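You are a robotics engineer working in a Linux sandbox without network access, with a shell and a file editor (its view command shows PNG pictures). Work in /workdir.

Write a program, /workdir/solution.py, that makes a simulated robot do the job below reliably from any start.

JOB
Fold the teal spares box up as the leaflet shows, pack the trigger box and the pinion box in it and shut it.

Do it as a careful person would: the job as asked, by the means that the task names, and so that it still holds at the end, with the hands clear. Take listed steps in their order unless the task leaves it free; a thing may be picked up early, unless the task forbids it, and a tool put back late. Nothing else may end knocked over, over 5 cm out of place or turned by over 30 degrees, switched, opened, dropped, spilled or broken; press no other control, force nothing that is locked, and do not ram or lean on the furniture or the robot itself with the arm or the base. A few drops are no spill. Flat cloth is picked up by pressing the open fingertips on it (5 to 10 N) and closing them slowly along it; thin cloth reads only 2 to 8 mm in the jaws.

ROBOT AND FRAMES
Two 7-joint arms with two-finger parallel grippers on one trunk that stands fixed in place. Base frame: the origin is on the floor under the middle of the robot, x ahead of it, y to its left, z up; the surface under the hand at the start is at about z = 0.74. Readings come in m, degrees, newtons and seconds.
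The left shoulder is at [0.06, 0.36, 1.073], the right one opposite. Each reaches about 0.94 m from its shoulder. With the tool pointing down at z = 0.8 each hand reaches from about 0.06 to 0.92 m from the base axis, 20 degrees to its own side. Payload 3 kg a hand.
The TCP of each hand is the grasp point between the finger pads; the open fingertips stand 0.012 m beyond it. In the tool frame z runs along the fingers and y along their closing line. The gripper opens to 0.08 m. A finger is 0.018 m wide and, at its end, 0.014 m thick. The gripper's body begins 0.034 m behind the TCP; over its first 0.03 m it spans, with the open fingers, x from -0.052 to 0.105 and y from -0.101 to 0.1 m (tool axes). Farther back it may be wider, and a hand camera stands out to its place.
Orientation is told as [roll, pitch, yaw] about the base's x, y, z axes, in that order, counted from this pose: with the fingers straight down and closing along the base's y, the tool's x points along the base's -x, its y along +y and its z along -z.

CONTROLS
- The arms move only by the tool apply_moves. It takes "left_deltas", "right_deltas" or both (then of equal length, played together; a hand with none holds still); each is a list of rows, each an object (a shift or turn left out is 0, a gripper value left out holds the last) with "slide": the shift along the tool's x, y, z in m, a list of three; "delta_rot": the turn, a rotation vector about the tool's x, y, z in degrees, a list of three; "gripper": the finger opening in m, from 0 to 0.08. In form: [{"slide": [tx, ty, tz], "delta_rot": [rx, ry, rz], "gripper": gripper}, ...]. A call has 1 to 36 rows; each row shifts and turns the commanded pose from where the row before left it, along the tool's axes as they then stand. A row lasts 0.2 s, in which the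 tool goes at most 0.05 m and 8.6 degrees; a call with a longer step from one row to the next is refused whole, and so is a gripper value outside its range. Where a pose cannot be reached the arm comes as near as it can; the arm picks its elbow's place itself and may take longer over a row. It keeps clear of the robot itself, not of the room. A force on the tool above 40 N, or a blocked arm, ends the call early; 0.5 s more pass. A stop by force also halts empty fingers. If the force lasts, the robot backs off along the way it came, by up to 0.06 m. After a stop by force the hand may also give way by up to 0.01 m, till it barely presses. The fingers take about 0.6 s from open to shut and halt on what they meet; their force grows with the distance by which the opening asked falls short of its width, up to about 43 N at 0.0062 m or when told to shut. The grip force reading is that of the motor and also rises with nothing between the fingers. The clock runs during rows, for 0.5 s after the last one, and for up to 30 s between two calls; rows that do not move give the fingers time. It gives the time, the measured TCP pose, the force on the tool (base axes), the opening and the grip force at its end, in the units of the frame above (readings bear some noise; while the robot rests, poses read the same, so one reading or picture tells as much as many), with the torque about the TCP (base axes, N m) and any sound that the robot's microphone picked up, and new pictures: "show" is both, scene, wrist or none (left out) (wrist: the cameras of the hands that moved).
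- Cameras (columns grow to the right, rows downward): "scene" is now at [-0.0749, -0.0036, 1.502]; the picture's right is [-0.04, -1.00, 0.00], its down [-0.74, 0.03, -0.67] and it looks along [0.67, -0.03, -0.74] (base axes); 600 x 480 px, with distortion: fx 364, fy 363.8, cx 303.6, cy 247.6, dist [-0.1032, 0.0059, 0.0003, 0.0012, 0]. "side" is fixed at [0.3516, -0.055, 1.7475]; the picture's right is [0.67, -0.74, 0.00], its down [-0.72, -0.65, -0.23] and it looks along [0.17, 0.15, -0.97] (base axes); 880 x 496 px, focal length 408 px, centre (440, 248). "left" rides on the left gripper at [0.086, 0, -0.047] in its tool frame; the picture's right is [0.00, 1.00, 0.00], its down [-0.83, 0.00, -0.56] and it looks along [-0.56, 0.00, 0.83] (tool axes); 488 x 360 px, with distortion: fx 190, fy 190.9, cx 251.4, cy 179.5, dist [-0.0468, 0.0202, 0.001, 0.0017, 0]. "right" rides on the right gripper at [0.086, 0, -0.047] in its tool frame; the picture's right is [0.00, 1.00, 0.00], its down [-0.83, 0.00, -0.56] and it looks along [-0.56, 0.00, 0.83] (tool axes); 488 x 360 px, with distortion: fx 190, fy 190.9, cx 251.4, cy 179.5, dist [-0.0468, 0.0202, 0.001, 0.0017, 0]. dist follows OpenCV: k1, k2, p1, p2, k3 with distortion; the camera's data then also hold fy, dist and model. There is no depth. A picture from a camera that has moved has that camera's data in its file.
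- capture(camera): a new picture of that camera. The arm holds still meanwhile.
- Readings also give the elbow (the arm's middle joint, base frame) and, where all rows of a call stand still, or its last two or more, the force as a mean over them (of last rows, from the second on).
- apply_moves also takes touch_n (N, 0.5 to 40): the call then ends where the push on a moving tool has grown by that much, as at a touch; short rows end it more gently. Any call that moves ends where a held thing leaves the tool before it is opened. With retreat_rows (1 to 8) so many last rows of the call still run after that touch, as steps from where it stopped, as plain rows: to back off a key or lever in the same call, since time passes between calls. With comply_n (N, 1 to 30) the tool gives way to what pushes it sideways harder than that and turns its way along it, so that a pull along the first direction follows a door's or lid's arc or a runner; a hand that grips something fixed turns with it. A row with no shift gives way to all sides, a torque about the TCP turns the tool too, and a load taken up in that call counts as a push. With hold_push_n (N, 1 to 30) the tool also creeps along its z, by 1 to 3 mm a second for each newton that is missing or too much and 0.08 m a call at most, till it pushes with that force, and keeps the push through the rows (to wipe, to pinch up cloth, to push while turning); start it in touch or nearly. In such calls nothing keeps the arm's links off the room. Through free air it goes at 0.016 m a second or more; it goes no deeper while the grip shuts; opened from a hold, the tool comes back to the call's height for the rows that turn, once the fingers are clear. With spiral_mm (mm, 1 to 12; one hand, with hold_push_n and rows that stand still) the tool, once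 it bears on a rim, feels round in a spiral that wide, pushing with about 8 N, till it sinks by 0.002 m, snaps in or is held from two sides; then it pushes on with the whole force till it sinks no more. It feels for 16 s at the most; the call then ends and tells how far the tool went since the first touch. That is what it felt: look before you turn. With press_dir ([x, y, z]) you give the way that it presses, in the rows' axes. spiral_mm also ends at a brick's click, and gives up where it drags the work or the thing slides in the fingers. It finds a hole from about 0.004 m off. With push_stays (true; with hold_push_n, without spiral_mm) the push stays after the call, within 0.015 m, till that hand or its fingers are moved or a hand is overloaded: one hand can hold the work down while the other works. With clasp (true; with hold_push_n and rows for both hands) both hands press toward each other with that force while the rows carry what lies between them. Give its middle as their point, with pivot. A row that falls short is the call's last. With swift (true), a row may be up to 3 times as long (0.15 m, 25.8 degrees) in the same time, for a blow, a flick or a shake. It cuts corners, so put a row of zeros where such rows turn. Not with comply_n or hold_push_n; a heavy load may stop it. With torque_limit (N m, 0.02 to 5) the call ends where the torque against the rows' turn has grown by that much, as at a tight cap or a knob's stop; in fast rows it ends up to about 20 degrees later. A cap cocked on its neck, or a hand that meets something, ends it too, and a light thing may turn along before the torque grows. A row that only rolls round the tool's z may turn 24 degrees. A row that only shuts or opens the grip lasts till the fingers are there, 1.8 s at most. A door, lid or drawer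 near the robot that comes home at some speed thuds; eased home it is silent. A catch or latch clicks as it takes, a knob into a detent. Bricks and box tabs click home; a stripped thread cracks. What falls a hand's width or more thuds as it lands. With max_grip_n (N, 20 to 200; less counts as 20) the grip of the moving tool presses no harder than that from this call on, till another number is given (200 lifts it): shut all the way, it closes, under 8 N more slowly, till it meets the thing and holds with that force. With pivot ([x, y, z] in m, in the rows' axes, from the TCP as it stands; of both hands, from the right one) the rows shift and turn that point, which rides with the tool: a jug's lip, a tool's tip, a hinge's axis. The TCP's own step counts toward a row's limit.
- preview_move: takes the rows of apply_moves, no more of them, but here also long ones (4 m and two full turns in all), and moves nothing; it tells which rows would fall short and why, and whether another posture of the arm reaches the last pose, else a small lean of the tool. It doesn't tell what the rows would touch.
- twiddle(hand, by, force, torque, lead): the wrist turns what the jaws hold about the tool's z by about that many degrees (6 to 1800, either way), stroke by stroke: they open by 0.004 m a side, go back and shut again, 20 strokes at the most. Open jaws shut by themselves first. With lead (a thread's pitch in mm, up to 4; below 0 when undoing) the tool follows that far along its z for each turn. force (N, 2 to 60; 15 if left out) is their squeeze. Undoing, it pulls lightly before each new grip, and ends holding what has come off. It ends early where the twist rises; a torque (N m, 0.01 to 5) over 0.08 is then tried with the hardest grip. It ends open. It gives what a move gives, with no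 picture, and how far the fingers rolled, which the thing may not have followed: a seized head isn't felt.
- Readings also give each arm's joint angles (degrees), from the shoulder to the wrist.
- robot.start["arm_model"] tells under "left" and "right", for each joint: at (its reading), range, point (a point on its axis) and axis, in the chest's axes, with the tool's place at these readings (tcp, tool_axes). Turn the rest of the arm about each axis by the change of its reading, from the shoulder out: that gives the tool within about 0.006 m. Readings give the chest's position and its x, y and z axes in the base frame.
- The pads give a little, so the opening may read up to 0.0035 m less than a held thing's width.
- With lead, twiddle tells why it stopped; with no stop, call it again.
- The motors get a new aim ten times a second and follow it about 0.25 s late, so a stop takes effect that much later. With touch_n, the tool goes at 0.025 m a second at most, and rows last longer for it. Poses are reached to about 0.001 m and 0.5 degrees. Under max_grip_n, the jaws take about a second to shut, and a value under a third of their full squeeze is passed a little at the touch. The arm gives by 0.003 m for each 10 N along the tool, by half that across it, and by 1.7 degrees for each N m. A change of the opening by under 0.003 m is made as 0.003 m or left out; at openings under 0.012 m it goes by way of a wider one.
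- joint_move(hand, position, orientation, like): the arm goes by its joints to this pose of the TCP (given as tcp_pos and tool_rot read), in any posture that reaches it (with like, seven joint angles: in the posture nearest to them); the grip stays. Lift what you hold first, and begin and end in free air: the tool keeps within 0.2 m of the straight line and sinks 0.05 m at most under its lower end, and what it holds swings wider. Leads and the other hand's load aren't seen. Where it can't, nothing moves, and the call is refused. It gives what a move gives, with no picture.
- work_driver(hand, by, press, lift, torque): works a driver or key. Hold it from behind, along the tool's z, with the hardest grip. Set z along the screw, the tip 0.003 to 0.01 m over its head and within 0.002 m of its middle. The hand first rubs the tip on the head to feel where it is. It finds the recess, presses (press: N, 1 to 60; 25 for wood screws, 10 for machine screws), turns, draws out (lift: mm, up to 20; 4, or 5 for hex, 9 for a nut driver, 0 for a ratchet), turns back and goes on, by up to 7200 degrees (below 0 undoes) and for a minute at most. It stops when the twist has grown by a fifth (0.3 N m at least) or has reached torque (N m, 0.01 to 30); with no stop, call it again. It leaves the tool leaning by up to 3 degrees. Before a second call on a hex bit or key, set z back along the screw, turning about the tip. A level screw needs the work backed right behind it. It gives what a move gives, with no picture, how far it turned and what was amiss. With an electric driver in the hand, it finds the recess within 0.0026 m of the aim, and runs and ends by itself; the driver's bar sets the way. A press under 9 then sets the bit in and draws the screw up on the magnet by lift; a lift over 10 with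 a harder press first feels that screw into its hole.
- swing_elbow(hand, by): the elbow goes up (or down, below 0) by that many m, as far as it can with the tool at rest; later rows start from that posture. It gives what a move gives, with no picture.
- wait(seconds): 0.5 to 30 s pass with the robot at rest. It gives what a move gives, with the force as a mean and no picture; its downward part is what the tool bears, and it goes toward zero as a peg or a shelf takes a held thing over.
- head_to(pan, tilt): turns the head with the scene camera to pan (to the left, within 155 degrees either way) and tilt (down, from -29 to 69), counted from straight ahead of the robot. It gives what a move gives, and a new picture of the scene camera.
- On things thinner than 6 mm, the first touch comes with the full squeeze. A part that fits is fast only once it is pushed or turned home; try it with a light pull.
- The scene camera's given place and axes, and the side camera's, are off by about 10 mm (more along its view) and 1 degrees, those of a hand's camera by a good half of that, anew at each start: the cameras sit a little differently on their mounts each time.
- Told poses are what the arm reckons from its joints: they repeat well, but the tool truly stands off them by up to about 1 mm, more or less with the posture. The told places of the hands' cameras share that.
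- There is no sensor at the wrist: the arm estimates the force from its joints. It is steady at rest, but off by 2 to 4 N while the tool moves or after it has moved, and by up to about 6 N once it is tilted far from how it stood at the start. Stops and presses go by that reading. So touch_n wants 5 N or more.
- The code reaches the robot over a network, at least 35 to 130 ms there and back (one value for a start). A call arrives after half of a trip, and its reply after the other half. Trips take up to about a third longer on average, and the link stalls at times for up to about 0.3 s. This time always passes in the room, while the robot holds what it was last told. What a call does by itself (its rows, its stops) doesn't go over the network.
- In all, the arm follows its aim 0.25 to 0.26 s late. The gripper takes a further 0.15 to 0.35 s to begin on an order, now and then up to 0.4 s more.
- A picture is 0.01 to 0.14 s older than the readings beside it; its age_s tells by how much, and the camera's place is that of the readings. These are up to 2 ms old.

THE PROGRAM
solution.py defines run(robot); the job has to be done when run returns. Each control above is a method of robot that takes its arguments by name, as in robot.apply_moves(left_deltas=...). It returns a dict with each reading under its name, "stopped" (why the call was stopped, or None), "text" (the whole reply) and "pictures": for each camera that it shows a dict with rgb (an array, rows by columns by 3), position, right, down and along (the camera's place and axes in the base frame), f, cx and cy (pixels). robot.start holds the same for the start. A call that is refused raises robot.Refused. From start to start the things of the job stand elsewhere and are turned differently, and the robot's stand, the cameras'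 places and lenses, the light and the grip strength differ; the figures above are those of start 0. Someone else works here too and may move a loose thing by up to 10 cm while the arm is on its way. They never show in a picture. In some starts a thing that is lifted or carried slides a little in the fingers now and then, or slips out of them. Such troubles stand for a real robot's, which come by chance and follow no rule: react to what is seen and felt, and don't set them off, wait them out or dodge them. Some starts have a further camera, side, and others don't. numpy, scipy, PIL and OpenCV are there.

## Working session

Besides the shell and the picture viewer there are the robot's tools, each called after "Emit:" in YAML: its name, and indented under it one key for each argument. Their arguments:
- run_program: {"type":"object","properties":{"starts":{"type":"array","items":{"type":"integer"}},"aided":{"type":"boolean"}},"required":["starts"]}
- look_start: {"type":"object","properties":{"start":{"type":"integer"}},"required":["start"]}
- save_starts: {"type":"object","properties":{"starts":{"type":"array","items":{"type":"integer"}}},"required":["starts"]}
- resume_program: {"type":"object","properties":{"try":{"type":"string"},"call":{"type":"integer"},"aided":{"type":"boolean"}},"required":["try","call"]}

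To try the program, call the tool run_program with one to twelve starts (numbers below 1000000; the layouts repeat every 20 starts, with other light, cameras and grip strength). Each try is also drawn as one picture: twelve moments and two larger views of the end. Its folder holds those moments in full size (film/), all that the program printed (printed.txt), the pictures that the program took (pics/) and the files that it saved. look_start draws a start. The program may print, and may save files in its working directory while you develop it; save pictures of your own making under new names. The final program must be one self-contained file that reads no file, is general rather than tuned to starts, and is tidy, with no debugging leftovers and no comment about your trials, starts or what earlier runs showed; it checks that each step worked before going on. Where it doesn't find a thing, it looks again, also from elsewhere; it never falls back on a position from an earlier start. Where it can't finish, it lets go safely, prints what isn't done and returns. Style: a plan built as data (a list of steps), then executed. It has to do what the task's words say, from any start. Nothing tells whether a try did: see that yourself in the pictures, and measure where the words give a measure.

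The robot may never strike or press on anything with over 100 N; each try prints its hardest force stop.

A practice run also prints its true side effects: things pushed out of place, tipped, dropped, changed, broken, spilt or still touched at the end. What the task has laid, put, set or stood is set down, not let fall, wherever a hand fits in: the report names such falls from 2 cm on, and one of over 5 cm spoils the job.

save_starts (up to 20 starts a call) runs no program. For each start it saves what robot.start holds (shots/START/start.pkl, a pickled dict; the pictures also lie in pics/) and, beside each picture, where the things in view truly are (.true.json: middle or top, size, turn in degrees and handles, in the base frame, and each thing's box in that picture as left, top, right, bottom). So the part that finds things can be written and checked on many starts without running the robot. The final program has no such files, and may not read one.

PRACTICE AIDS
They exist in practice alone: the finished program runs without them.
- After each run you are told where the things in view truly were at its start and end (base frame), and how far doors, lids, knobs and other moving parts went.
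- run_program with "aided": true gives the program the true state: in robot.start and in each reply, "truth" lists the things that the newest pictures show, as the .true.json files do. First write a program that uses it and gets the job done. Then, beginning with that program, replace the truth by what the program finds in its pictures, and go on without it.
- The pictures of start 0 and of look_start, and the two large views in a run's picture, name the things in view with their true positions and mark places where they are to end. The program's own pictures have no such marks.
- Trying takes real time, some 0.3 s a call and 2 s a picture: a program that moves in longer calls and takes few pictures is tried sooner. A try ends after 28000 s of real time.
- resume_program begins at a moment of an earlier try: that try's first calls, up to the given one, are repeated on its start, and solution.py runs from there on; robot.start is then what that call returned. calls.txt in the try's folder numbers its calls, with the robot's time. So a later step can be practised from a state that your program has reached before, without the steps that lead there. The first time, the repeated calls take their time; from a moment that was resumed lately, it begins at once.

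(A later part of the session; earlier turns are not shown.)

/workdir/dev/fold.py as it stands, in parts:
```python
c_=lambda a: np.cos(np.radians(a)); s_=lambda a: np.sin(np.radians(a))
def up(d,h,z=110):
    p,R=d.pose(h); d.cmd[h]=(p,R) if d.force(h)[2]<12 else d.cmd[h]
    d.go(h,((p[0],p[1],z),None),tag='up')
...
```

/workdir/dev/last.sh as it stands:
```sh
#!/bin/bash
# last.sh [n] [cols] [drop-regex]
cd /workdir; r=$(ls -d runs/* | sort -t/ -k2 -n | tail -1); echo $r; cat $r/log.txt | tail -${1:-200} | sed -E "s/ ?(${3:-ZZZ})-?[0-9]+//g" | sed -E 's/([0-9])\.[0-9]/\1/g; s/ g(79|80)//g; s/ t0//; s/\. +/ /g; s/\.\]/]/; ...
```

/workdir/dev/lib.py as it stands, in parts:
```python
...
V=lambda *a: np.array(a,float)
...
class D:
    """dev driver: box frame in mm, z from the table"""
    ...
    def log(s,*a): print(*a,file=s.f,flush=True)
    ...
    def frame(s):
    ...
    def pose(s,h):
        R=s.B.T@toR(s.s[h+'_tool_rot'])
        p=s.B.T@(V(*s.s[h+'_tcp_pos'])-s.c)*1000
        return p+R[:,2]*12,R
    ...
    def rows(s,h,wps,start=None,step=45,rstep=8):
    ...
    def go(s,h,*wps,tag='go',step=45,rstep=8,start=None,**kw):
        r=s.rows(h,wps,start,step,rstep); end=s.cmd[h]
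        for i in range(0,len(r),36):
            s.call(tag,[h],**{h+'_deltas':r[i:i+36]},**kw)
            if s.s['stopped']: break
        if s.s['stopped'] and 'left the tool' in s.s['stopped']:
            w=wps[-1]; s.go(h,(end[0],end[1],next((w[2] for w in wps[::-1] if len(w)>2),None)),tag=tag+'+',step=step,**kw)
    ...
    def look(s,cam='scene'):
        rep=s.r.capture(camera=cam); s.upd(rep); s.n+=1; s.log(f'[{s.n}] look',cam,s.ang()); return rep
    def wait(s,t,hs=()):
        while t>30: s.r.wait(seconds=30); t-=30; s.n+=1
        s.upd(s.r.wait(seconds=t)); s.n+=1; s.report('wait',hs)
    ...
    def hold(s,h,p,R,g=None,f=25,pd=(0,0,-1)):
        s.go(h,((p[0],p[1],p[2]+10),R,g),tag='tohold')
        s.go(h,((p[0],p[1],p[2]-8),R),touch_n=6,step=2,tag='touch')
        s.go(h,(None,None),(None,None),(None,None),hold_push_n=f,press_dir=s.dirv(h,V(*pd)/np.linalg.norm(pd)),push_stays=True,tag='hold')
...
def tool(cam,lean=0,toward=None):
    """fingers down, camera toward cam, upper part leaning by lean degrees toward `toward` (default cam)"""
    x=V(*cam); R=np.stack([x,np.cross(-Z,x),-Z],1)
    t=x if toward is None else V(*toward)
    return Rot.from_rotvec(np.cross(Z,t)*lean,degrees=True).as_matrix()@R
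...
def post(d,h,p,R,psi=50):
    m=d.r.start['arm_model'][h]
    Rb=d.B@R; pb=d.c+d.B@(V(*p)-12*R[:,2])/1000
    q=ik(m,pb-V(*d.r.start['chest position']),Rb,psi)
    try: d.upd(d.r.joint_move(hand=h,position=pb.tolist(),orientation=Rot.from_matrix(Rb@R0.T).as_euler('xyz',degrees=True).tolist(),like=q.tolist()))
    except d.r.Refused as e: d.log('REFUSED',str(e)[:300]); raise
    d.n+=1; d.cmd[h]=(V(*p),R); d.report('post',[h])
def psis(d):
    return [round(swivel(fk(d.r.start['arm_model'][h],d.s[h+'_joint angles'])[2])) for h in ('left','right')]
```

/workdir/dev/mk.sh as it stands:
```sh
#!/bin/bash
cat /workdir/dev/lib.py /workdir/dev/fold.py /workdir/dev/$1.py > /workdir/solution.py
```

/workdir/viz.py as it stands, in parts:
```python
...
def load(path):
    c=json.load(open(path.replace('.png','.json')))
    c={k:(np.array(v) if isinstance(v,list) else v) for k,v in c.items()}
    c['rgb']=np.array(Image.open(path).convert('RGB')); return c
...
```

View /workdir/start0/pics/000_scene.png

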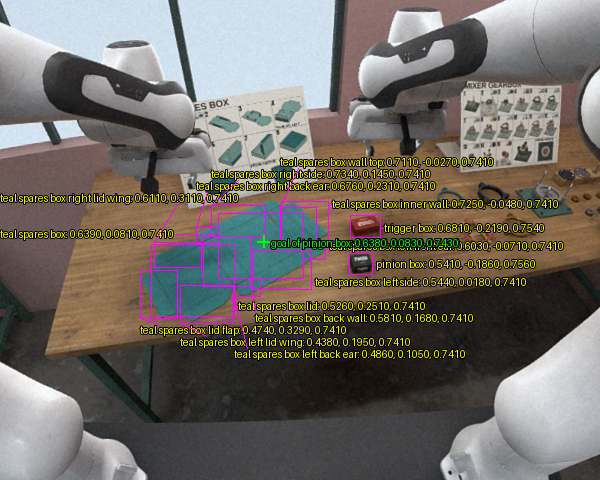

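View /workdir/pics/leaf0.png

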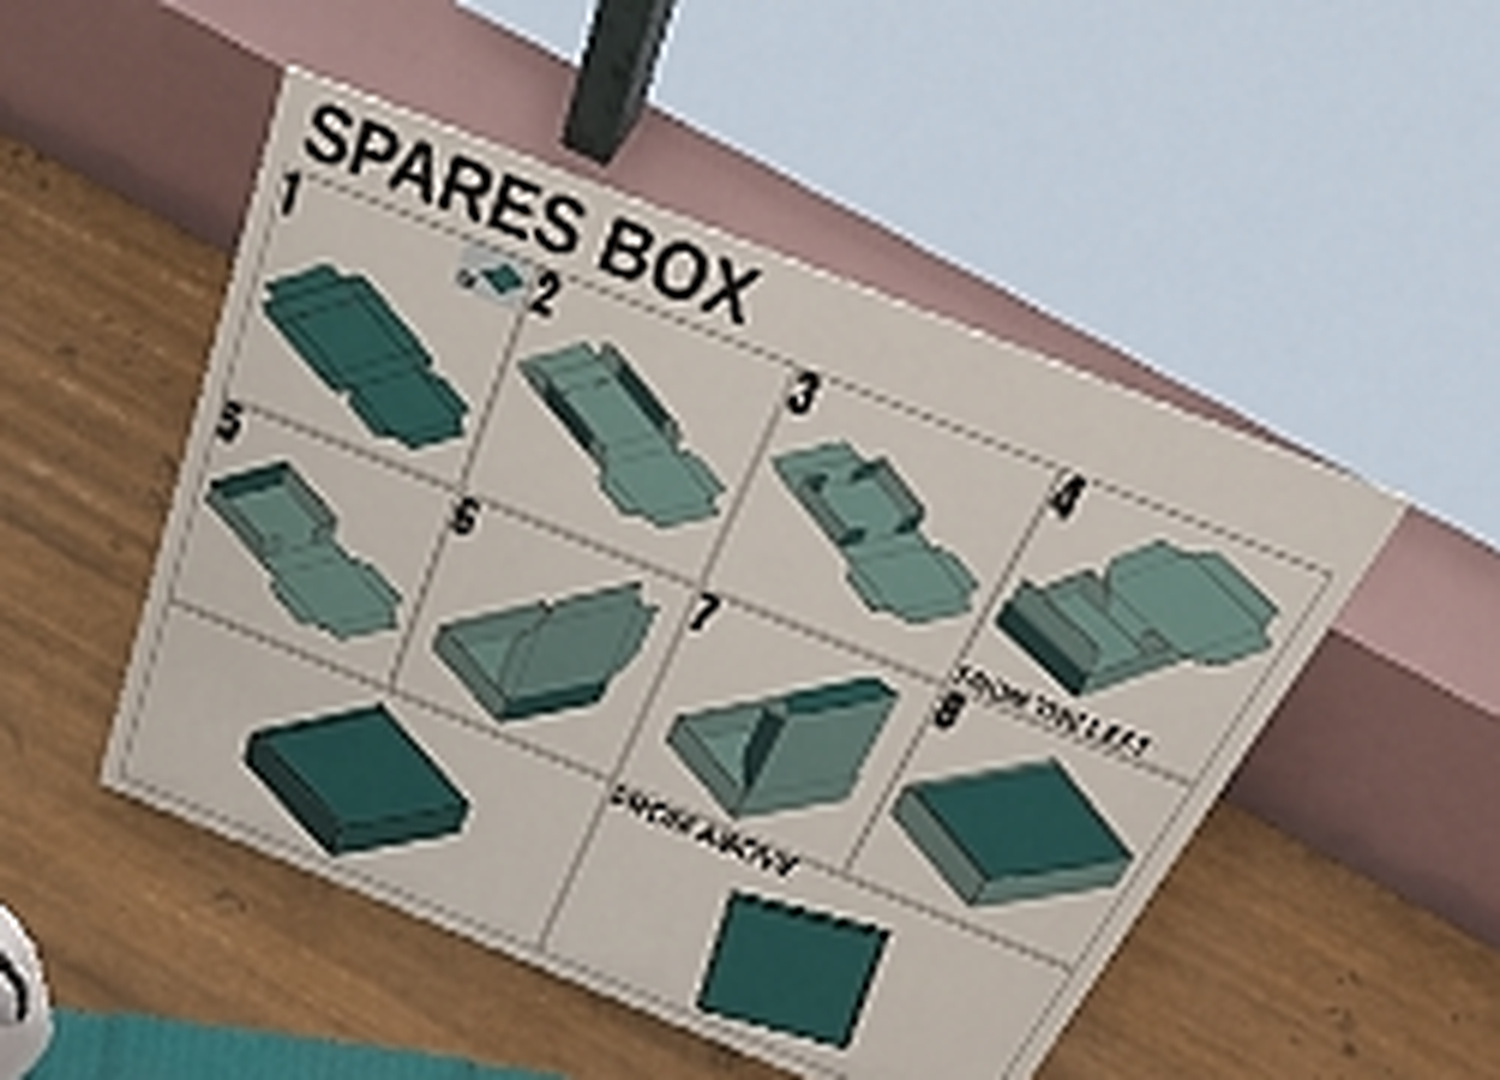

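```bash
cd /workdir && ls runs | tail -3; ls runs/044*; bash dev/last.sh 60 200; python3 -c "
import json
t=json.load(open('shots/14/pics/000_scene.true.json'))
for x in (t if isinstance(t,list) else t['things']): print(json.dumps(x)[:420])
"
```

```text
042_start14
043_start14
044_start14
calls.txt
film
film.png
log.txt
pics
printed.txt
solution.py
runs/044_start14
[1] go: r (0 -119 200) F(-1 2 -0) b[0 0 2] y9 LS90 RS90 LFE90 RFE90 FW89 WT91 IW88
[2] look scene b[0 0 2] y9 LS90 RS90 LFE90 RFE90 FW89 WT91 IW88
[3] post: r (-59 -50 199) F(0 0 0) b[0 0 2] y9 LS90 RS90 LFE90 RFE90 LBE86 FW89 WT91 IW88
[4] post: l (60 299 200) F(-1 0 0) b[0 0 2] y9 LS90 RS90 LFE90 RFE90 LBE86 RBE81 FW89 WT91 IW88
[5] go2: l (149 217 149) F(-2 -1 0) g40 r (-61 204 150) F(0 1 0) b[0 0 2] y9 LS90 RS90 LFE90 LBE86 RBE81 WT91
[6] tohold: r (-35 205 16) F(-1 2 -1) b[0 0 2] y9 LS90 RS90 LFE90 LBE86 RBE81 WT91 IW88
[7] touch: r (-36 205 6) F(-2 2 0) b[1 0 2] y9 LS90 RS90 LFE90 LBE86 RBE81 WT91 IW88 TOUCH
[8] hold: r (-35 205 5) F(-2 -4 27) b[1 0 2] y9 LS90 RS90 LFE90 LBE86 RBE81 WT91 IW88
[48, 53]
[9] go: l (137 217 5) F(-1 0 1) g40 b[0 0 2] y9 LS90 RS90 LFE90 LBE86 RBE81 WT91 IW88
[10] touch table: l (137 217 0) F(0 -1 0) g40 b[0 0 2] y9 LS90 RS90 LFE90 LBE86 RBE81 WT91 IW88 TOUCH
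[11] touch edge: l (133 217 1) F(0 0 0) g40 b[0 0 2] y9 LS90 RS90 LFE90 LBE86 RBE81 WT91 IW88 RW1 TOUCH
[12] lift: l (122 219 25) F(10 1 4) g40 b[-1 1 2] y10 LS90 RS90 LFE90 LBE86 RBE81 WT91 IW88 RW38
[13] back: l (137 217 21) F(-1 0 0) g40 b[-1 1 2] y10 LS90 RS90 LFE90 LBE86 RBE81 WT91 IW88 RW14
[14] bend 145: l (73 217 16) F(1 0 3) g39 b[-1 1 2] y10 LS90 RS90 LFE90 LBE86 RBE81 WT91 IW88 RW138
[15] wait: l (73 217 16) F(0 0 3) g39 b[-1 1 2] y10 LS90 RS90 LFE90 LBE86 RBE81 WT91 IW88 RW139
[16] back: l (118 218 76) F(-2 0 0) g40 b[-1 1 2] y10 LS90 RS90 LFE90 LBE85 RBE81 WT91 IW88 RW82
[17] up: r (-40 206 93) F(-1 0 1) b[-1 1 2] y10 LS90 RS90 LFE90 LBE85 RBE81 WT91 IW88 RW82
[18] go2: l (60 340 199) F(-2 0 0) g40 r (-150 100 110) F(-1 0 1) b[-1 1 2] y10 LS90 LFE90 LBE85 RBE81 FW89 WT91 IW88 RW82
[19] post: l (60 340 199) F(0 0 0) g40 b[-1 1 2] y10 LS90 LFE90 LBE85 RBE81 FW89 WT91 IW88 RW82
[20] look scene b[-1 1 2] y10 LS90 LFE90 LBE85 RBE81 FW89 WT91 IW88 RW82
[21] go: l (34 218 109) F(-1 0 0) b[0 0 2] y10 LS90 RS90 LFE90 LBE85 RBE81 WT91 IW88 RW82
[22] tohold: l (35 217 13) F(-1 0 1) b[0 0 2] y10 LS90 RS90 LFE90 LBE85 RBE81 WT91 IW88 RW82
[23] touch: l (34 217 3) F(-1 0 1) b[0 0 2] y10 LS90 RS90 LFE90 LBE85 RBE81 WT91 IW88 RW82 TOUCH
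[24] hold: l (35 217 3) F(-3 4 29) b[0 0 2] y10 LS90 RS90 LFE90 LBE85 RBE81 WT91 IW88 RW82
[57, 57]
[25] go: r (-141 179 73) F(-2 0 1) g30 b[0 0 2] y10 LS90 RS90 LFE90 LBE85 RBE81 WT91 IW88 RW82 TXT right : row 3 (row 3: the arm would meet the other arm; short by 03 m and 0 degrees)
[26] touch table: r (-141 190 40) F(-2 1 1) g30 b[0 0 2] y10 LS90 RS90 LFE90 RFE90 LBE85 RBE81 IW88 RW82
[27] touch table: r (-141 200 8) F(-2 1 1) g30 b[0 0 2] y10 LS90 RS90 LFE90 RFE90 LBE85 RBE81 IW88 RW82
[28] touch table: r (-141 203 0) F(-1 1 -0) g30 b[0 0 2] y10 LS90 RS90 LFE90 RFE90 LBE85 RBE81 IW88 RW82 TOUCH
[29] touch edge: r (-141 203 0) F(-1 1 -0) g30 b[0 0 2] y10 LS90 RS90 LFE90 RFE90 LBE85 RBE81 IW88 RW82
[30] lift: r (-142 205 0) F(-2 0 0) g30 b[0 0 2] y10 LS90 RS90 LFE90 RFE90 LBE85 RBE81 IW88 RW82 TXT right : row 2 (row 2: the arm would meet the other arm; short by 009 m and 0 degrees)
[31] back: r (-146 203 21) F(-4 2 2) g30 b[0 0 2] y10 LS90 RS90 LFE90 RFE90 LBE85 RBE81 IW88 RW82
[32] bend 145: r (-141 204 8) F(-1 0 1) g30 b[0 0 2] y10 LS90 RS90 LFE90 RFE90 LBE85 RBE81 IW88 RW82 TXT right : row 2 (row 2: the arm would meet the other arm; short by 007 m and 0 degrees)
[33] wait: r (-140 204 8) F(0 0 0) g30 b[0 0 2] y10 LS90 RS90 LFE90 RFE90 LBE85 RBE81 IW88 RW82
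[34] back: r (-117 204 34) F(0 2 -0) g30 b[0 0 2] y10 LS90 RS90 LFE90 RFE90 LBE85 RBE81 IW88 RW82 TXT right : row 11 (row 11: the arm would meet the other arm; short by 019 m and 4 degrees)
[57, 10]
[35] up: l (33 218 98) F(0 0 0) b[-1 0 2] y10 LS90 RS90 LFE90 LBE85 RBE81 WT91 IW88 RW82
[36] go2: l (-1 379 200) F(-2 0 0) r (-60 0 199) F(0 1 -1) g30 b[-1 0 2] y10 LS90 RS90 LFE90 RFE90 LBE85 RBE81 FW89 WT91 IW88
[37] post: l (0 380 200) F(-1 0 -0) b[-1 0 2] y10 LS90 RS90 LFE90 RFE90 LBE85 RBE81 FW89 WT91 IW88
[38] post: r (0 0 200) F(-1 0 -0) g30 b[-1 0 2] y10 LS90 RS90 LFE90 RFE90 LBE85 RBE81 FW89 WT91 IW88 RW82
[39] look scene b[-1 0 2] y10 LS90 RS90 LFE90 RFE90 LBE85 RBE81 FW89 WT91 IW88 RW82
[40] go: r (0 171 100) F(0 0 0) b[0 0 2] y10 LS90 RS90 LBE85 RBE81 FW89 WT91 IW88 RW82
[41] tohold: r (0 172 15) F(-2 0 0) b[0 0 2] y10 LS90 RS90 LBE85 RBE81 FW89 WT91 IW88 RW82
[42] touch: r (0 172 4) F(0 0 0) b[0 0 2] y10 LS90 RS90 LBE85 RBE81 FW89 WT91 IW88 RW82 TOUCH
[43] hold: r (0 172 4) F(-8 -7 28) b[0 0 2] y10 LS90 RS90 LBE85 RBE81 FW89 WT91 IW88 RW82
[50, 49]
[44] go: l (0 329 6) F(-1 -1 0) b[0 0 2] y10 LS90 RS90 LBE85 RBE81 FW89 WT91 IW88 RW82
[45] touch table: l (0 328 0) F(-2 0 0) b[0 0 2] y10 LS90 RS90 LBE85 RBE81 FW89 WT91 IW88 RW82 TOUCH
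[46] touch edge: l (0 325 1) F(-1 1 0) b[1 0 2] y10 LS90 RS90 LBE85 RBE81 FW89 WT91 IW88 RW82 TOUCH
[47] lift: l (0 317 22) F(-1 16 7) b[0 -1 2] y10 LS90 RS90 LBE85 RBE81 FW89 WT91 IW88 RW82 FL37
[48] back: l (0 329 20) F(-1 0 0) b[0 -1 2] y10 LS90 RS90 LBE85 RBE81 FW89 WT91 IW88 RW82 FL13
[49] bend 170: l (1 263 7) F(-5 4 11) b[0 -1 2] y10 LS90 RS90 LBE85 RBE81 FW89 WT91 IW88 RW82 FL167
[50] wait: l (1 263 7) F(-2 4 10) b[0 -1 2] y10 LS90 RS90 LBE85 RBE81 FW89 WT91 IW88 RW82 FL172
[51] back: l (0 310 75) F(-1 0 0) b[0 -1 2] y10 LS90 RS90 LBE85 RBE81 FW89 WT91 IW88 RW82 FL102
[52] up: r (1 168 93) F(-1 0 1) b[0 -1 2] y10 LS90 RS90 LBE85 RBE81 FW89 WT91 IW88 RW82 FL102
[53] go2: l (1 380 199) F(-1 0 0) r (0 0 200) F(-2 0 1) b[0 -1 2] y10 LS90 RS90 LFE90 RFE90 LBE85 RBE81 FW89 WT91 IW88 RW82 FL102
[54] look side b[0 -1 2] y10 LS90 RS90 LFE90 RFE90 LBE85 RBE81 FW89 WT91 IW88 RW82 FL102
[55] look scene b[0 -1 2] y10 LS90 RS90 LFE90 RFE90 LBE85 RBE81 FW89 WT91 IW88 RW82 FL102
{"name": "teal spares box", "centre": [0.518, 0.091, 0.741], "size": [0.183, 0.163, 0.003], "yaw": 9.0, "tilt": 0, "foot_top_z": [0.74, 0.743], "box": [208, 228, 280, 296]}
{"name": "trigger box", "centre": [0.633, -0.313, 0.754], "size": [0.075, 0.045, 0.028], "yaw": -109.0, "tilt": 0, "foot_top_z": [0.74, 0.768], "box": [372, 205, 401, 227]}
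{"name": "teal spares box inside", "top": [0.518, 0.093, 0.743], "size": [0.156, 0.126], "yaw": 9.0}
{"name": "pinion box", "centre": [0.617, -0.157, 0.756], "size": [0.05, 0.04, 0.032], "yaw": -104.0, "tilt": 0, "foot_top_z": [0.74, 0.772], "box": [323, 213, 343, 233]}
{"name": "teal spares box back wall", "centre": [0.502, 0.194, 0.741], "moves": "turns", "axis": [0.99, 0.16, 0.0], "pivot": [0.505, 0.172, 0.741], "now": -0.0, "shut_open": [90.0, 0.0], "box": [191, 239, 214, 299]}
{"name": "teal spares box left side", "centre": [0.406, 0.073, 0.741], "moves": "turns", "axis": [-0.16, 0.99, 0.0], "pivot": [0.428, 0.076, 0.741], "now": 0.0, "shut_open": [90.0, 0.0], "box": [215, 281, 283, 312]}
{"name": "teal spares box left back ear", "centre": [0.389, 0.175, 0.741], "handles": [[0.395, 0.195, 0.741]], "moves": "turns", "axis": [0.99, 0.16, 0.0], "pivot": [0.392, 0.15, 0.741], "now": 0.0, "shut_open": [90.0, 0.0], "box": [194, 296, 217, 313]}
{"name": "teal spares box right side", "centre": [0.631, 0.109, 0.741], "moves": "turns", "axis": [0.16, -0.99, 0.0], "pivot": [0.609, 0.106, 0.741], "now": 0.0, "shut_open": [90.0, 0.0], "box": [208, 217, 266, 239]}
{"name": "teal spares box right back ear", "centre": [0.614, 0.212, 0.741], "handles": [[0.607, 0.23, 0.741]], "moves": "turns", "axis": [0.99, 0.16, 0.0], "pivot": [0.619, 0.187, 0.741], "now": 0.0, "shut_open": [90.0, 0.0], "box": [189, 227, 209, 242]}
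{"name": "teal spares box lid", "centre": [0.486, 0.292, 0.741], "moves": "turns", "axis": [0.99, 0.16, 0.0], "pivot": [0.498, 0.216, 0.741], "now": 0.0, "shut_open": [90.0, 0.0], "box": [131, 244, 195, 311]}
{"name": "teal spares box front wall", "centre": [0.535, -0.012, 0.741], "moves": "turns", "axis": [-0.99, -0.16, 0.0], "pivot": [0.531, 0.011, 0.741], "now": -0.0, "shut_open": [90.0, 0.0], "box": [267, 225, 299, 283]}
{"name": "teal spares box wall top", "centre": [0.539, -0.037, 0.741], "moves": "turns", "axis": [-0.99, -0.16, 0.0], "pivot": [0.539, -0.034, 0.741], "now": -0.0, "shut_open": [90.0, 0.0], "box": [283, 226, 301, 278]}
{"name": "teal spares box left lid wing", "centre": [0.382, 0.278, 0.741], "handles": [[0.369, 0.286, 0.741]], "moves": "turns", "axis": [-0.16, 0.99, 0.0], "pivot": [0.4, 0.278, 0.741], "now": 0.0, "shut_open": [90.0, 0.0], "box": [134, 297, 193, 323]}
{"name": "teal spares box left front ear", "centre": [0.423, -0.033, 0.741], "handles": [[0.436, -0.053, 0.741]], "moves": "turns", "axis": [-0.99, -0.16, 0.0], "pivot": [0.418, -0.004, 0.741], "now": -0.0, "shut_open": [90.0, 0.0], "box": [279, 279, 306, 297]}
{"name": "teal spares box right lid wing", "centre": [0.588, 0.311, 0.741], "handles": [[0.598, 0.323, 0.741]], "moves": "turns", "axis": [0.16, -0.99, 0.0], "pivot": [0.572, 0.306, 0.741], "now": 0.0, "shut_open": [90.0, 0.0], "box": [137, 236, 189, 253]}
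{"name": "teal spares box right front ear", "centre": [0.648, 0.004, 0.741], "handles": [[0.647, -0.019, 0.741]], "moves": "turns", "axis": [-0.99, -0.16, 0.0], "pivot": [0.644, 0.032, 0.741], "now": -0.0, "shut_open": [90.0, 0.0], "box": [263, 215, 286, 228]}
```

```bash
cd /workdir && cat truthsum.py | head -30; python3 -c "
import json,numpy as np,glob
for s in range(20):
    T={}
    for f in glob.glob(f'shots/{s}/pics/*.true.json'):
        t=json.load(open(f))
        for x in (t if isinstance(t,list) else t['things']): T[x['name']]=x
    b=T['teal spares box']; o=f\"{s:2d} box {b['centre'][0]:.3f} {b['centre'][1]:.3f} {b['yaw']:.0f} |\"
    for k in ('trigger box','pinion box'):
        i=T[k]; o+=f\" {k[0]} {i['centre'][0]:.3f} {i['centre'][1]:.3f} {i['yaw']:.0f} |\"
    o+=' '.join(f\"{k[:10]} {np.round(v.get('centre',v.get('top'))[:2],2)}\" for k,v in T.items() if not k.startswith(('teal sp','trigger box','pinion box')))
    print(o[:200])
"; ls pics; ls dev
```

```text
import json,glob,pickle
for i in range(20):
    th={}
    for f in glob.glob(f'shots/{i}/pics/*.true.json'):
        for t in json.load(open(f))['things']: th[t['name']]=t
    s=pickle.load(open(f'shots/{i}/start.pkl','rb'))
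    b=th['teal spares box']
    print(i,b['centre'],b['size'],b['yaw'],'| T',th['trigger box']['centre'],th['trigger box']['size'],th['trigger box']['yaw'],'| P',th['pinion box']['centre'],th['pinion box']['size'],th['pinion box']['yaw'],list(s['pictures']), s['chest position'])
    if i==0: print(sorted(th))
 0 box 0.639 0.081 34 | t 0.681 -0.219 104 | p 0.541 -0.186 -83 |
 1 box 0.552 0.228 40 | t 0.606 -0.194 155 | p 0.668 -0.111 -96 |
 2 box 0.487 0.170 28 | t 0.577 -0.062 -75 | p 0.424 -0.129 -20 |
 3 box 0.487 0.151 34 | t 0.748 -0.103 -35 | p 0.630 -0.184 55 |
 4 box 0.438 0.151 -6 | t 0.652 -0.145 145 | p 0.555 -0.101 27 |box leafle [0.77 0.3 ]
 5 box 0.450 0.083 -6 | t 0.538 -0.160 42 | p 0.618 -0.225 93 |
 6 box 0.479 0.028 12 | t 0.502 -0.266 10 | p 0.540 -0.185 118 |box leafle [0.8  0.07] red gasket [ 0.56 -0.59]
 7 box 0.457 0.115 20 | t 0.722 -0.102 -140 | p 0.513 -0.166 -108 |box leafle [0.78 0.2 ]
 8 box 0.447 0.072 -11 | t 0.687 -0.098 -43 | p 0.533 -0.199 -24 |box leafle [0.79 0.2 ]
 9 box 0.469 0.008 -8 | t 0.528 -0.239 97 | p 0.439 -0.253 -52 |box leafle [0.79 0.09] red gasket [ 0.56 -0.64]
10 box 0.463 0.072 15 | t 0.646 -0.100 157 | p 0.525 -0.241 -139 |box leafle [0.76 0.21]
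11 box 0.509 0.161 -5 | t 0.479 -0.107 168 | p 0.619 -0.173 55 |
12 box 0.480 0.099 9 | t 0.498 -0.173 -168 | p 0.648 -0.092 -38 |box leafle [0.77 0.36]
13 box 0.518 0.062 1 | t 0.410 -0.211 143 | p 0.589 -0.161 9 |box leafle [0.8  0.13]
14 box 0.518 0.091 9 | t 0.633 -0.313 -109 | p 0.617 -0.157 -104 |
15 box 0.504 0.052 13 | t 0.594 -0.252 -151 | p 0.418 -0.226 70 |red gasket [ 0.56 -0.59]
16 box 0.477 0.153 25 | t 0.713 -0.186 167 | p 0.538 -0.103 35 |red gasket [ 0.61 -0.49] box leafle [0.83 0.3 ]
17 box 0.575 0.183 33 | t 0.709 -0.160 6 | p 0.591 -0.108 -32 |red gasket [ 0.71 -0.49]
18 box 0.551 0.158 20 | t 0.604 -0.081 -93 | p 0.452 -0.156 101 |box leafle [0.84 0.17] red gasket [ 0.56 -0.44]
19 box 0.583 0.124 -1 | t 0.628 -0.288 8 | p 0.593 -0.130 122 |box leafle [0.87 0.17]
c.png
lay.png
lay2.png
leaf0.png
r0.png
r1.png
sheet0.png
sheet12.png
sheet18.png
sheet6.png
crop.py
e1.py
e10.py
e11.py
e12.py
e2.py
e3.py
e4.py
e5.py
e6.py
e7.py
e8.py
e9.py
fold.py
last.sh
lay2.py
lib.py
lib1.py
mk.sh
```

View /workdir/pics/lay2.png

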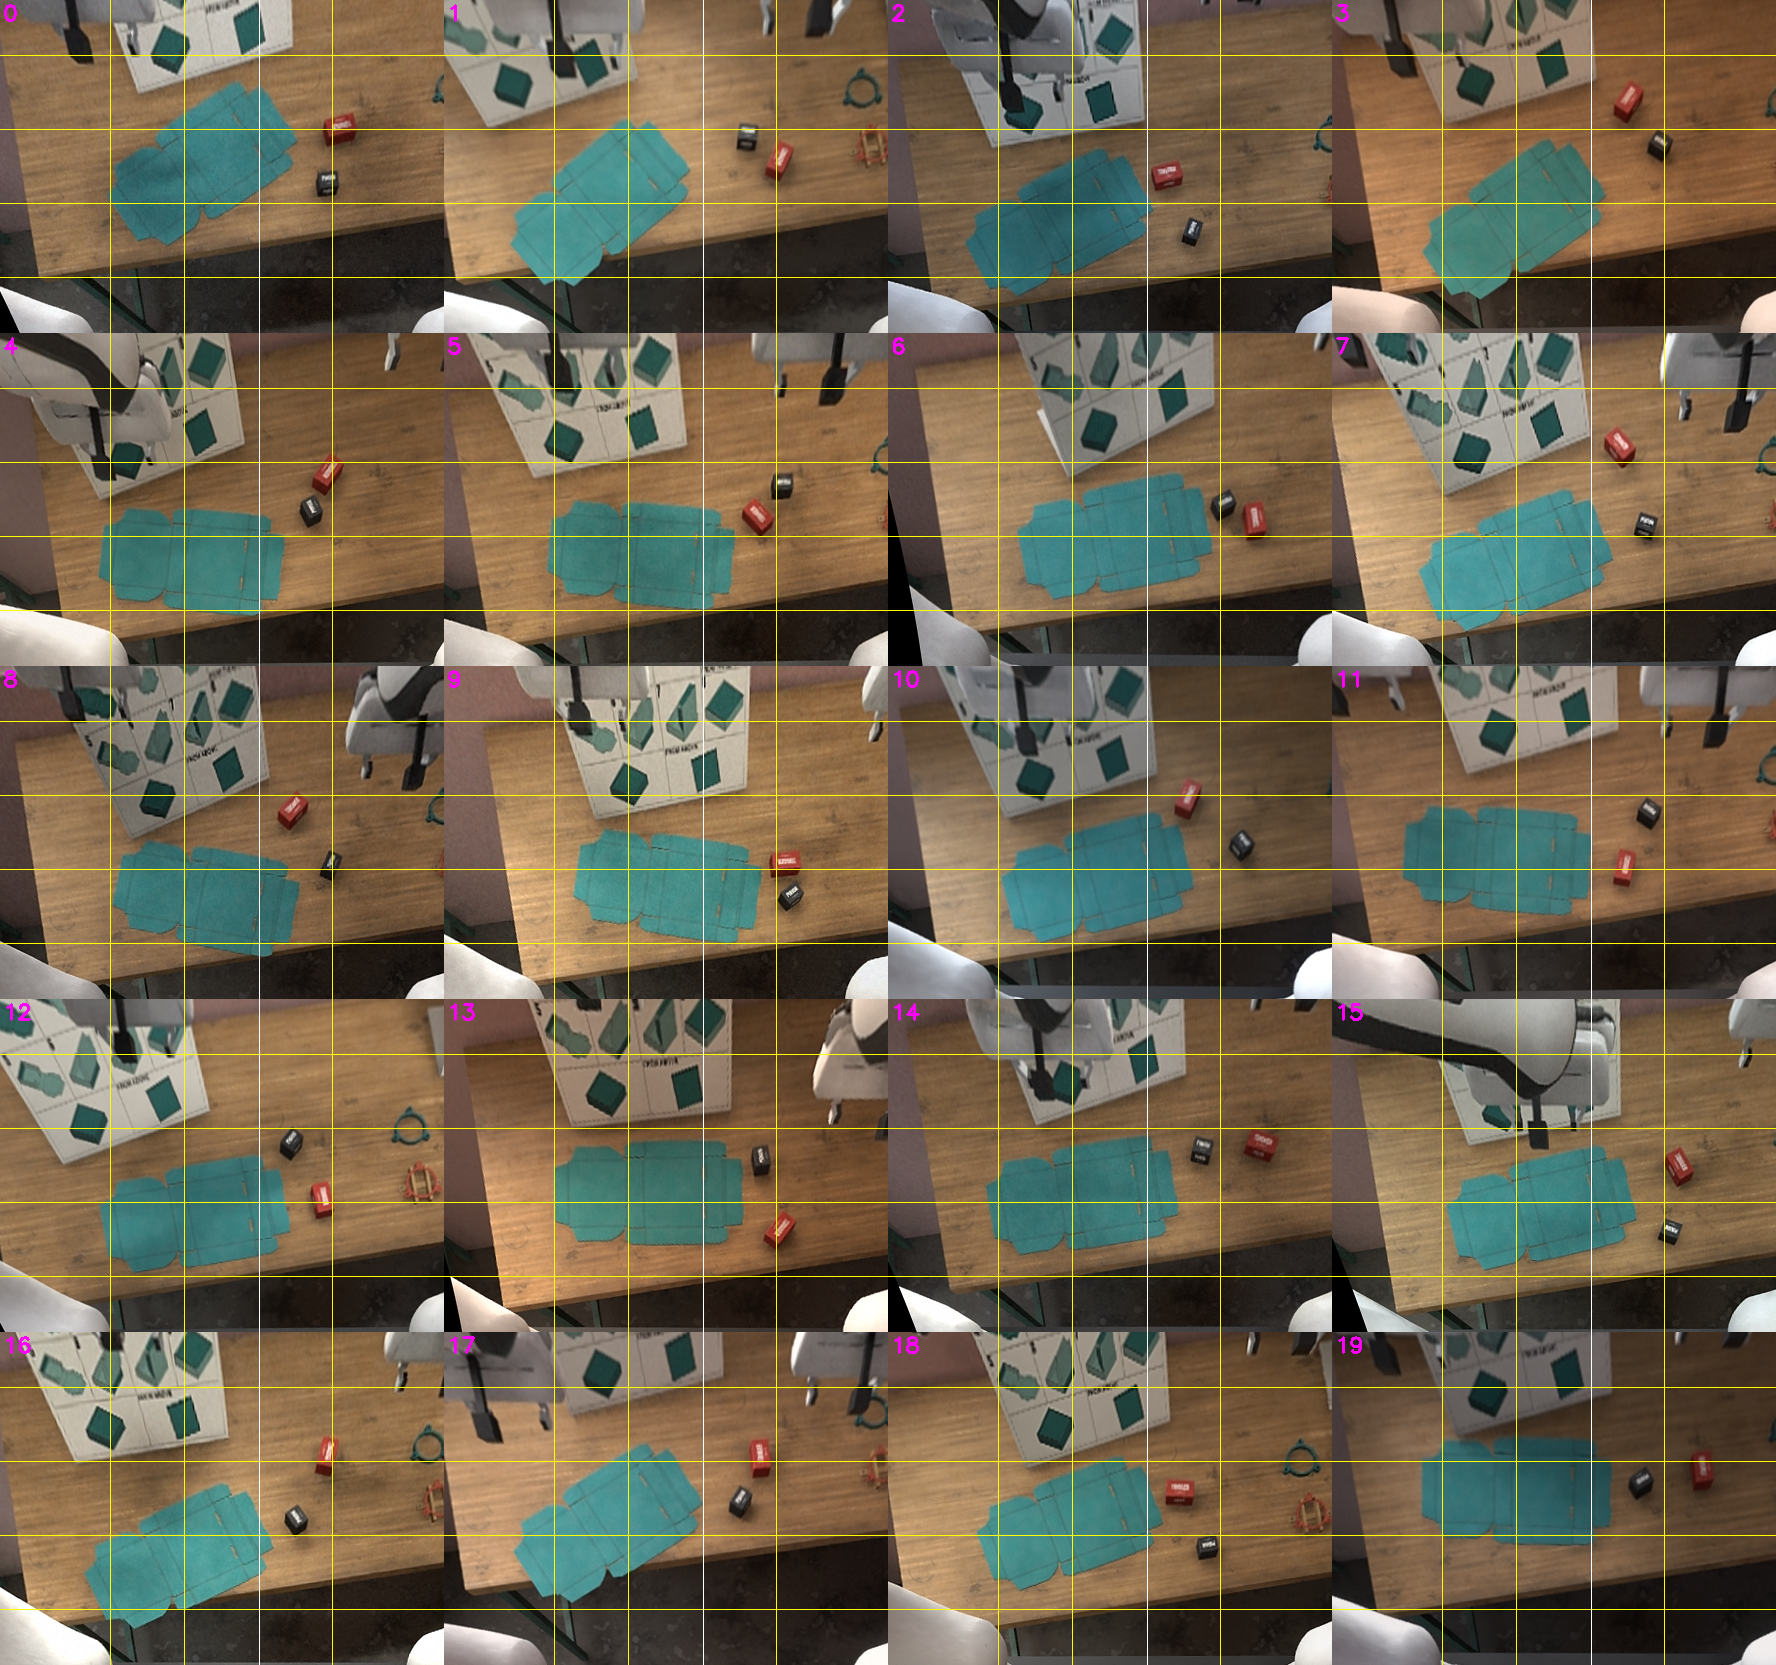

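```bash
cd /workdir && cat > dev/e13.py <<'EOF'
import re
def probe(d,h,wps):
    c=d.cmd[h]; r=d.rows(h,wps,step=5); d.cmd[h]=c
    t=d.r.preview_move(**{h+'_deltas':r})
    t=t['text'] if isinstance(t,dict) else str(t)
    return t
def run(robot):
    d=D(robot); first=True
    for pl,lean in ((57,-2),(70,-2),(80,-2),(57,6),(70,6)):
        post(d,'right',(-200,20,120),tool(-X),50)
        try: post(d,'left',(35,218,90),tool(X,lean),pl)
        except Exception: continue
        for pr in (35,50,65):
          for y in (205,180):
            try: post(d,'right',(-220,y,86),tool(-X),pr)
            except Exception: continue
            t=probe(d,'right',[((-45,y,86),None)])
            if first: d.log(t[:600]); first=False
            m=re.search(r'row (\d+)',t)
            d.log('RES',pl,lean,pr,y,psis(d),-220+5*int(m.group(1)) if m else None, np.round(d.s['left_joint angles']),np.round(d.s['right_joint angles']))
EOF
bash dev/mk.sh e13
```

```text
(no output)
```

Emit:
resume_program:
  try: "043_start14"
  call: 122
  aided: true

```text
start 14: the program ran to its end; ended at 323 s after 70 calls; force stops 0; side effects: none; picture: runs/045_start14/film.png
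truly, at the start (base frame, m): teal spares box middle [0.518, 0.091, 0.741], turned 9.0 degrees; trigger box middle [0.633, -0.313, 0.754], turned -109.0 degrees; teal spares box inside top [0.518, 0.093, 0.743], turned 9.0 degrees; pinion box middle [0.617, -0.157, 0.756], turned -104.0 degrees; teal spares box back wall middle [0.502, 0.194, 0.741], turned to -0.0 degrees (shut 90.0, open 0.0); teal spares box left side middle [0.406, 0.073, 0.741], turned to 0.0 degrees (shut 90.0, open 0.0); teal spares box left back ear middle [0.389, 0.175, 0.741], turned to 0.0 degrees (shut 90.0, open 0.0); teal spares box right side middle [0.631, 0.109, 0.741], turned to 0.0 degrees (shut 90.0, open 0.0); teal spares box right back ear middle [0.614, 0.212, 0.741], turned to 0.0 degrees (shut 90.0, open 0.0); teal spares box lid middle [0.486, 0.292, 0.741], turned to 0.0 degrees (shut 90.0, open 0.0); teal spares box front wall middle [0.535, -0.012, 0.741], turned to -0.0 degrees (shut 90.0, open 0.0); teal spares box wall top middle [0.539, -0.037, 0.741], turned to -0.0 degrees (shut 90.0, open 0.0); teal spares box left lid wing middle [0.382, 0.278, 0.741], turned to 0.0 degrees (shut 90.0, open 0.0); teal spares box left front ear middle [0.423, -0.033, 0.741], turned to -0.0 degrees (shut 90.0, open 0.0); teal spares box right lid wing middle [0.588, 0.311, 0.741], turned to 0.0 degrees (shut 90.0, open 0.0); teal spares box right front ear middle [0.648, 0.004, 0.741], turned to -0.0 degrees (shut 90.0, open 0.0)
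truly, at the end (base frame, m): teal spares box middle [0.525, 0.066, 0.742], turned 9.0 degrees; trigger box middle [0.633, -0.313, 0.754], turned -109.0 degrees; teal spares box inside top [0.525, 0.067, 0.743], turned 9.0 degrees; pinion box middle [0.617, -0.157, 0.756], turned -104.0 degrees; teal spares box lid middle [0.493, 0.266, 0.741], turned to 0.0 degrees (shut 90.0, open 0.0); teal spares box right lid wing middle [0.595, 0.286, 0.742], turned to 0.0 degrees (shut 90.0, open 0.0); teal spares box lid flap middle [0.477, 0.36, 0.742], turned to 0.0 degrees (shut 90.0, open 0.0); teal spares box left lid wing middle [0.389, 0.252, 0.742], turned to 0.0 degrees (shut 90.0, open 0.0); teal spares box back wall middle [0.509, 0.169, 0.742], turned to -0.0 degrees (shut 90.0, open 0.0); teal spares box right back ear middle [0.578, 0.157, 0.764], turned to 81.3 degrees (shut 90.0, open 0.0); teal spares box left back ear middle [0.447, 0.134, 0.764], turned to 85.5 degrees (shut 90.0, open 0.0); teal spares box left side middle [0.435, 0.051, 0.764], turned to 90.4 degrees (shut 90.0, open 0.0); teal spares box right side middle [0.616, 0.08, 0.764], turned to 90.1 degrees (shut 90.0, open 0.0); teal spares box wall top middle [0.538, -0.012, 0.786], turned to 90.7 degrees (shut 90.0, open 0.0); teal spares box inner wall middle [0.538, -0.008, 0.764], turned to 88.4 degrees (shut 90.0, open 0.0); teal spares box front wall middle [0.539, -0.015, 0.764], turned to 89.3 degrees (shut 90.0, open 0.0)
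truly, parts that move: teal spares box back wall turns from 90 (shut) to 0 (open) degrees: -0 at the start, -0 to -0 on the way, -0 at the end; teal spares box left side turns from 90 (shut) to 0 (open) degrees: 0 at the start, 0 to 90.4 on the way, 90.4 at the end; teal spares box left back ear turns from 90 (shut) to 0 (open) degrees: 0 at the start, 0 to 85.5 on the way, 85.5 at the end; teal spares box right side turns from 90 (shut) to 0 (open) degrees: 0 at the start, 0 to 90.1 on the way, 90.1 at the end; teal spares box right back ear turns from 90 (shut) to 0 (open) degrees: 0 at the start, 0 to 81.3 on the way, 81.3 at the end; teal spares box lid turns from 90 (shut) to 0 (open) degrees: 0 at the start, 0 to 0 on the way, 0 at the end; teal spares box front wall turns from 90 (shut) to 0 (open) degrees: -0 at the start, -0 to 89.3 on the way, 89.3 at the end; teal spares box wall top turns from 90 (shut) to 0 (open) degrees: -0 at the start, -0 to 90.7 on the way, 90.7 at the end
```

```bash
cd /workdir && grep -v '^\[' runs/045*/log.txt | cut -c1-300
```

```text
right hand would fall short: row 14, 15, 16, 17, 18, 19, 20, 21, 22, 23, 24, 25, 26, 27, 28, 29, 30, 31, 32, 33, 34, 35 (row 14: the arm would meet the other arm; short by 0.004 m and 0.0 degrees; no clear posture reaches the last pose from here; it does with the tool turned by [15.0, 2.0, 0.0] degr
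RES 57 -2 35 205 [57, 34] -150 [ -73.   59.   78.  138.  -77.   59. -112.] [ 25.  47.  50. 106. -47.  50.  89.]
RES 57 -2 35 180 [57, 32] -120 [ -73.   59.   78.  138.  -77.   59. -112.] [ 22.  44.  50. 111. -47.  47.  89.]
RES 57 -2 50 205 [57, 47] -150 [ -73.   59.   78.  138.  -77.   59. -112.] [ 17.  56.  61. 105. -59.  58.  94.]
RES 57 -2 50 180 [57, 46] -120 [ -73.   59.   78.  138.  -77.   59. -112.] [ 13.  55.  62. 110. -60.  56.  95.]
RES 57 -2 65 205 [57, 61] -145 [ -73.   59.   78.  138.  -77.   59. -112.] [ 12.  67.  71. 104. -71.  67.  99.]
RES 57 -2 65 180 [57, 61] -120 [ -73.   59.   78.  138.  -77.   59. -112.] [  8.  66.  72. 109. -72.  66.  99.]
RES 70 -2 35 205 [71, 34] -145 [ -76.   72.   82.  137.  -85.   71. -111.] [ 25.  47.  50. 106. -47.  50.  89.]
RES 70 -2 35 180 [71, 32] -110 [ -76.   72.   82.  137.  -85.   71. -111.] [ 22.  44.  50. 111. -47.  48.  89.]
RES 70 -2 50 205 [71, 46] -145 [ -76.   72.   82.  137.  -85.   71. -111.] [ 17.  56.  61. 105. -59.  58.  94.]
RES 70 -2 50 180 [71, 46] -110 [ -76.   72.   82.  137.  -85.   71. -111.] [ 13.  55.  62. 110. -60.  56.  95.]
RES 70 -2 65 205 [71, 60] -145 [ -76.   72.   82.  137.  -85.   71. -111.] [ 12.  67.  70. 104. -70.  67.  98.]
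RES 70 -2 65 180 [71, 60] -110 [ -76.   72.   82.  137.  -85.   71. -111.] [  8.  66.  72. 109. -72.  66.  99.]
RES 80 -2 35 205 [76, 34] -145 [ -76.   77.   83.  137.  -88.   75. -111.] [ 25.  47.  50. 106. -47.  50.  89.]
RES 80 -2 35 180 [76, 32] -110 [ -76.   77.   83.  137.  -88.   75. -111.] [ 22.  44.  50. 111. -46.  48.  89.]
RES 80 -2 50 205 [76, 47] -145 [ -76.   77.   83.  137.  -88.   75. -111.] [ 17.  56.  61. 105. -59.  58.  94.]
RES 80 -2 50 180 [76, 46] -110 [ -76.   77.   83.  137.  -88.   75. -111.] [ 13.  55.  62. 110. -60.  56.  95.]
RES 80 -2 65 205 [76, 61] -145 [ -76.   77.   83.  137.  -88.   75. -111.] [ 12.  67.  71. 104. -71.  67.  98.]
RES 80 -2 65 180 [76, 60] -110 [ -76.   77.   83.  137.  -88.   75. -111.] [  7.  66.  72. 109. -72.  66.  99.]
RES 57 6 35 205 [55, 34] -130 [ -70.   57.   76.  133.  -66.   62. -119.] [ 25.  47.  49. 106. -46.  50.  89.]
RES 57 6 35 180 [55, 32] -110 [ -70.   57.   76.  133.  -66.   62. -119.] [ 22.  44.  50. 111. -46.  47.  89.]
RES 57 6 50 205 [55, 47] -130 [ -70.   57.   76.  133.  -66.   62. -119.] [ 17.  56.  61. 105. -59.  58.  94.]
RES 57 6 50 180 [55, 46] -115 [ -70.   57.   76.  133.  -66.   62. -119.] [ 13.  55.  62. 110. -60.  56.  95.]
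RES 57 6 65 205 [55, 61] -130 [ -70.   57.   76.  133.  -66.   62. -119.] [ 12.  67.  71. 104. -71.  67.  98.]
RES 57 6 65 180 [55, 61] -115 [ -70.   57.   76.  133.  -66.   62. -119.] [  7.  66.  72. 109. -72.  66.  99.]
RES 70 6 35 205 [66, 34] -125 [ -72.   68.   80.  133.  -74.   71. -116.] [ 25.  47.  50. 106. -47.  50.  89.]
RES 70 6 35 180 [66, 32] -100 [ -72.   68.   80.  133.  -74.   71. -116.] [ 22.  44.  50. 111. -47.  47.  89.]
RES 70 6 50 205 [66, 46] -125 [ -72.   68.   80.  133.  -74.   71. -116.] [ 17.  56.  61. 105. -59.  58.  94.]
RES 70 6 50 180 [66, 46] -105 [ -72.   68.   80.  133.  -74.   71. -116.] [ 13.  55.  62. 110. -60.  56.  95.]
RES 70 6 65 205 [66, 61] -125 [ -72.   68.   80.  133.  -74.   71. -116.] [ 12.  67.  71. 104. -71.  67.  98.]
RES 70 6 65 180 [66, 60] -105 [ -72.   68.   80.  133.  -74.   71. -116.] [  8.  66.  72. 109. -72.  66.  99.]
```

```bash
cd /workdir
cat >> dev/fold.py <<'EOF'
def holdtop(d,lean=30,f=20):
    R=tool(-Y,lean)
    d.go('right',((0,-80,110),R,80))
    d.hold('right',(0,-80,52),R,f=f)
def raise_lid(d,L,b1=92):
    h='left'; R=tool(Y); H=V(0,81.5,0)
    P=lambda r,z: H+Y*r+Z*z
    d.go(h,(P(L+16,70),R,80),(P(L+16,6),R))
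    d.go(h,(P(L+16,-5),R),touch_n=5,step=1,tag='touch table')
    z=d.pose(h)[0][2]
    d.go(h,(P(L+16,z+1),R),(P(L,z+1),R),touch_n=6,step=2,tag='touch edge')
    r=(d.pose(h)[0]-H)@Y-9
    def W(b,short,low,t=0):
        Q=Rot.from_rotvec(np.cross(Z,Y)*t,degrees=True).as_matrix()
        return (P((r-short)*c_(b),z+.3+(r-short)*s_(b))+Q@(Y*9-Z*low),Q@R)
    d.go(h,W(0,3,0),W(0,3,0),W(2,4,0),W(5,5,0),W(10,7,0),tag='b10',step=15)
    d.go(h,W(15,8,0),W(20,9,0),W(25,10,0),W(30,11,0),tag='b30',step=15)
    d.go(h,W(37,12,2),W(45,13,4),W(52,14,6,5),tag='b52',step=15)
    d.go(h,W(60,14,8,10),W(68,14,10,12),W(76,14,12,12),tag='b76',step=15)
    d.go(h,W(84,14,14,12),W(b1,14,14,12),tag='b1',step=15)
    return W
def flatten(d):
    h='left'; R=tool(Y)
    a=d.a('BW')+d.a('LID')*.6; d.log('a',a)
    W=lambda b: (V(0,81.5+130*c_(b),3+130*s_(b)+9*s_(b)),R)
    p=W(a+12)[0]
    d.go(h,((0,300,260),R),((0,p[1],260),R),(p,R),tag='over')
    d.go(h,*[W(b) for b in np.linspace(a+12,5,6)],tag='down',step=25)
    d.hold(h,(0,211,3),R,f=10)
    d.wait(8,[h])
    up(d,h); d.look()
EOF
cat > dev/e14.py <<'EOF'
def run(robot):
    d=D(robot)
    try:
        d.go('right',((0,-120,200),None))
        post(d,'left',(0,340,200),tool(Y)); post(d,'right',(0,-120,200),tool(-Y,20)); d.look(); d.frame()
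        holdtop(d); d.frame()
        W=raise_lid(d,234.5,100)
        d.look('side')
        d.go('left',W(80,14,14,12),W(60,-10,14,12),W(45,-30,14,0),((0,300,260),None),tag='back')
        d.look()
        flatten(d)
        up(d,'right')
    except SystemExit: pass
    d.look('side'); d.look()
EOF
bash dev/mk.sh e14
```

```text
(no output)
```

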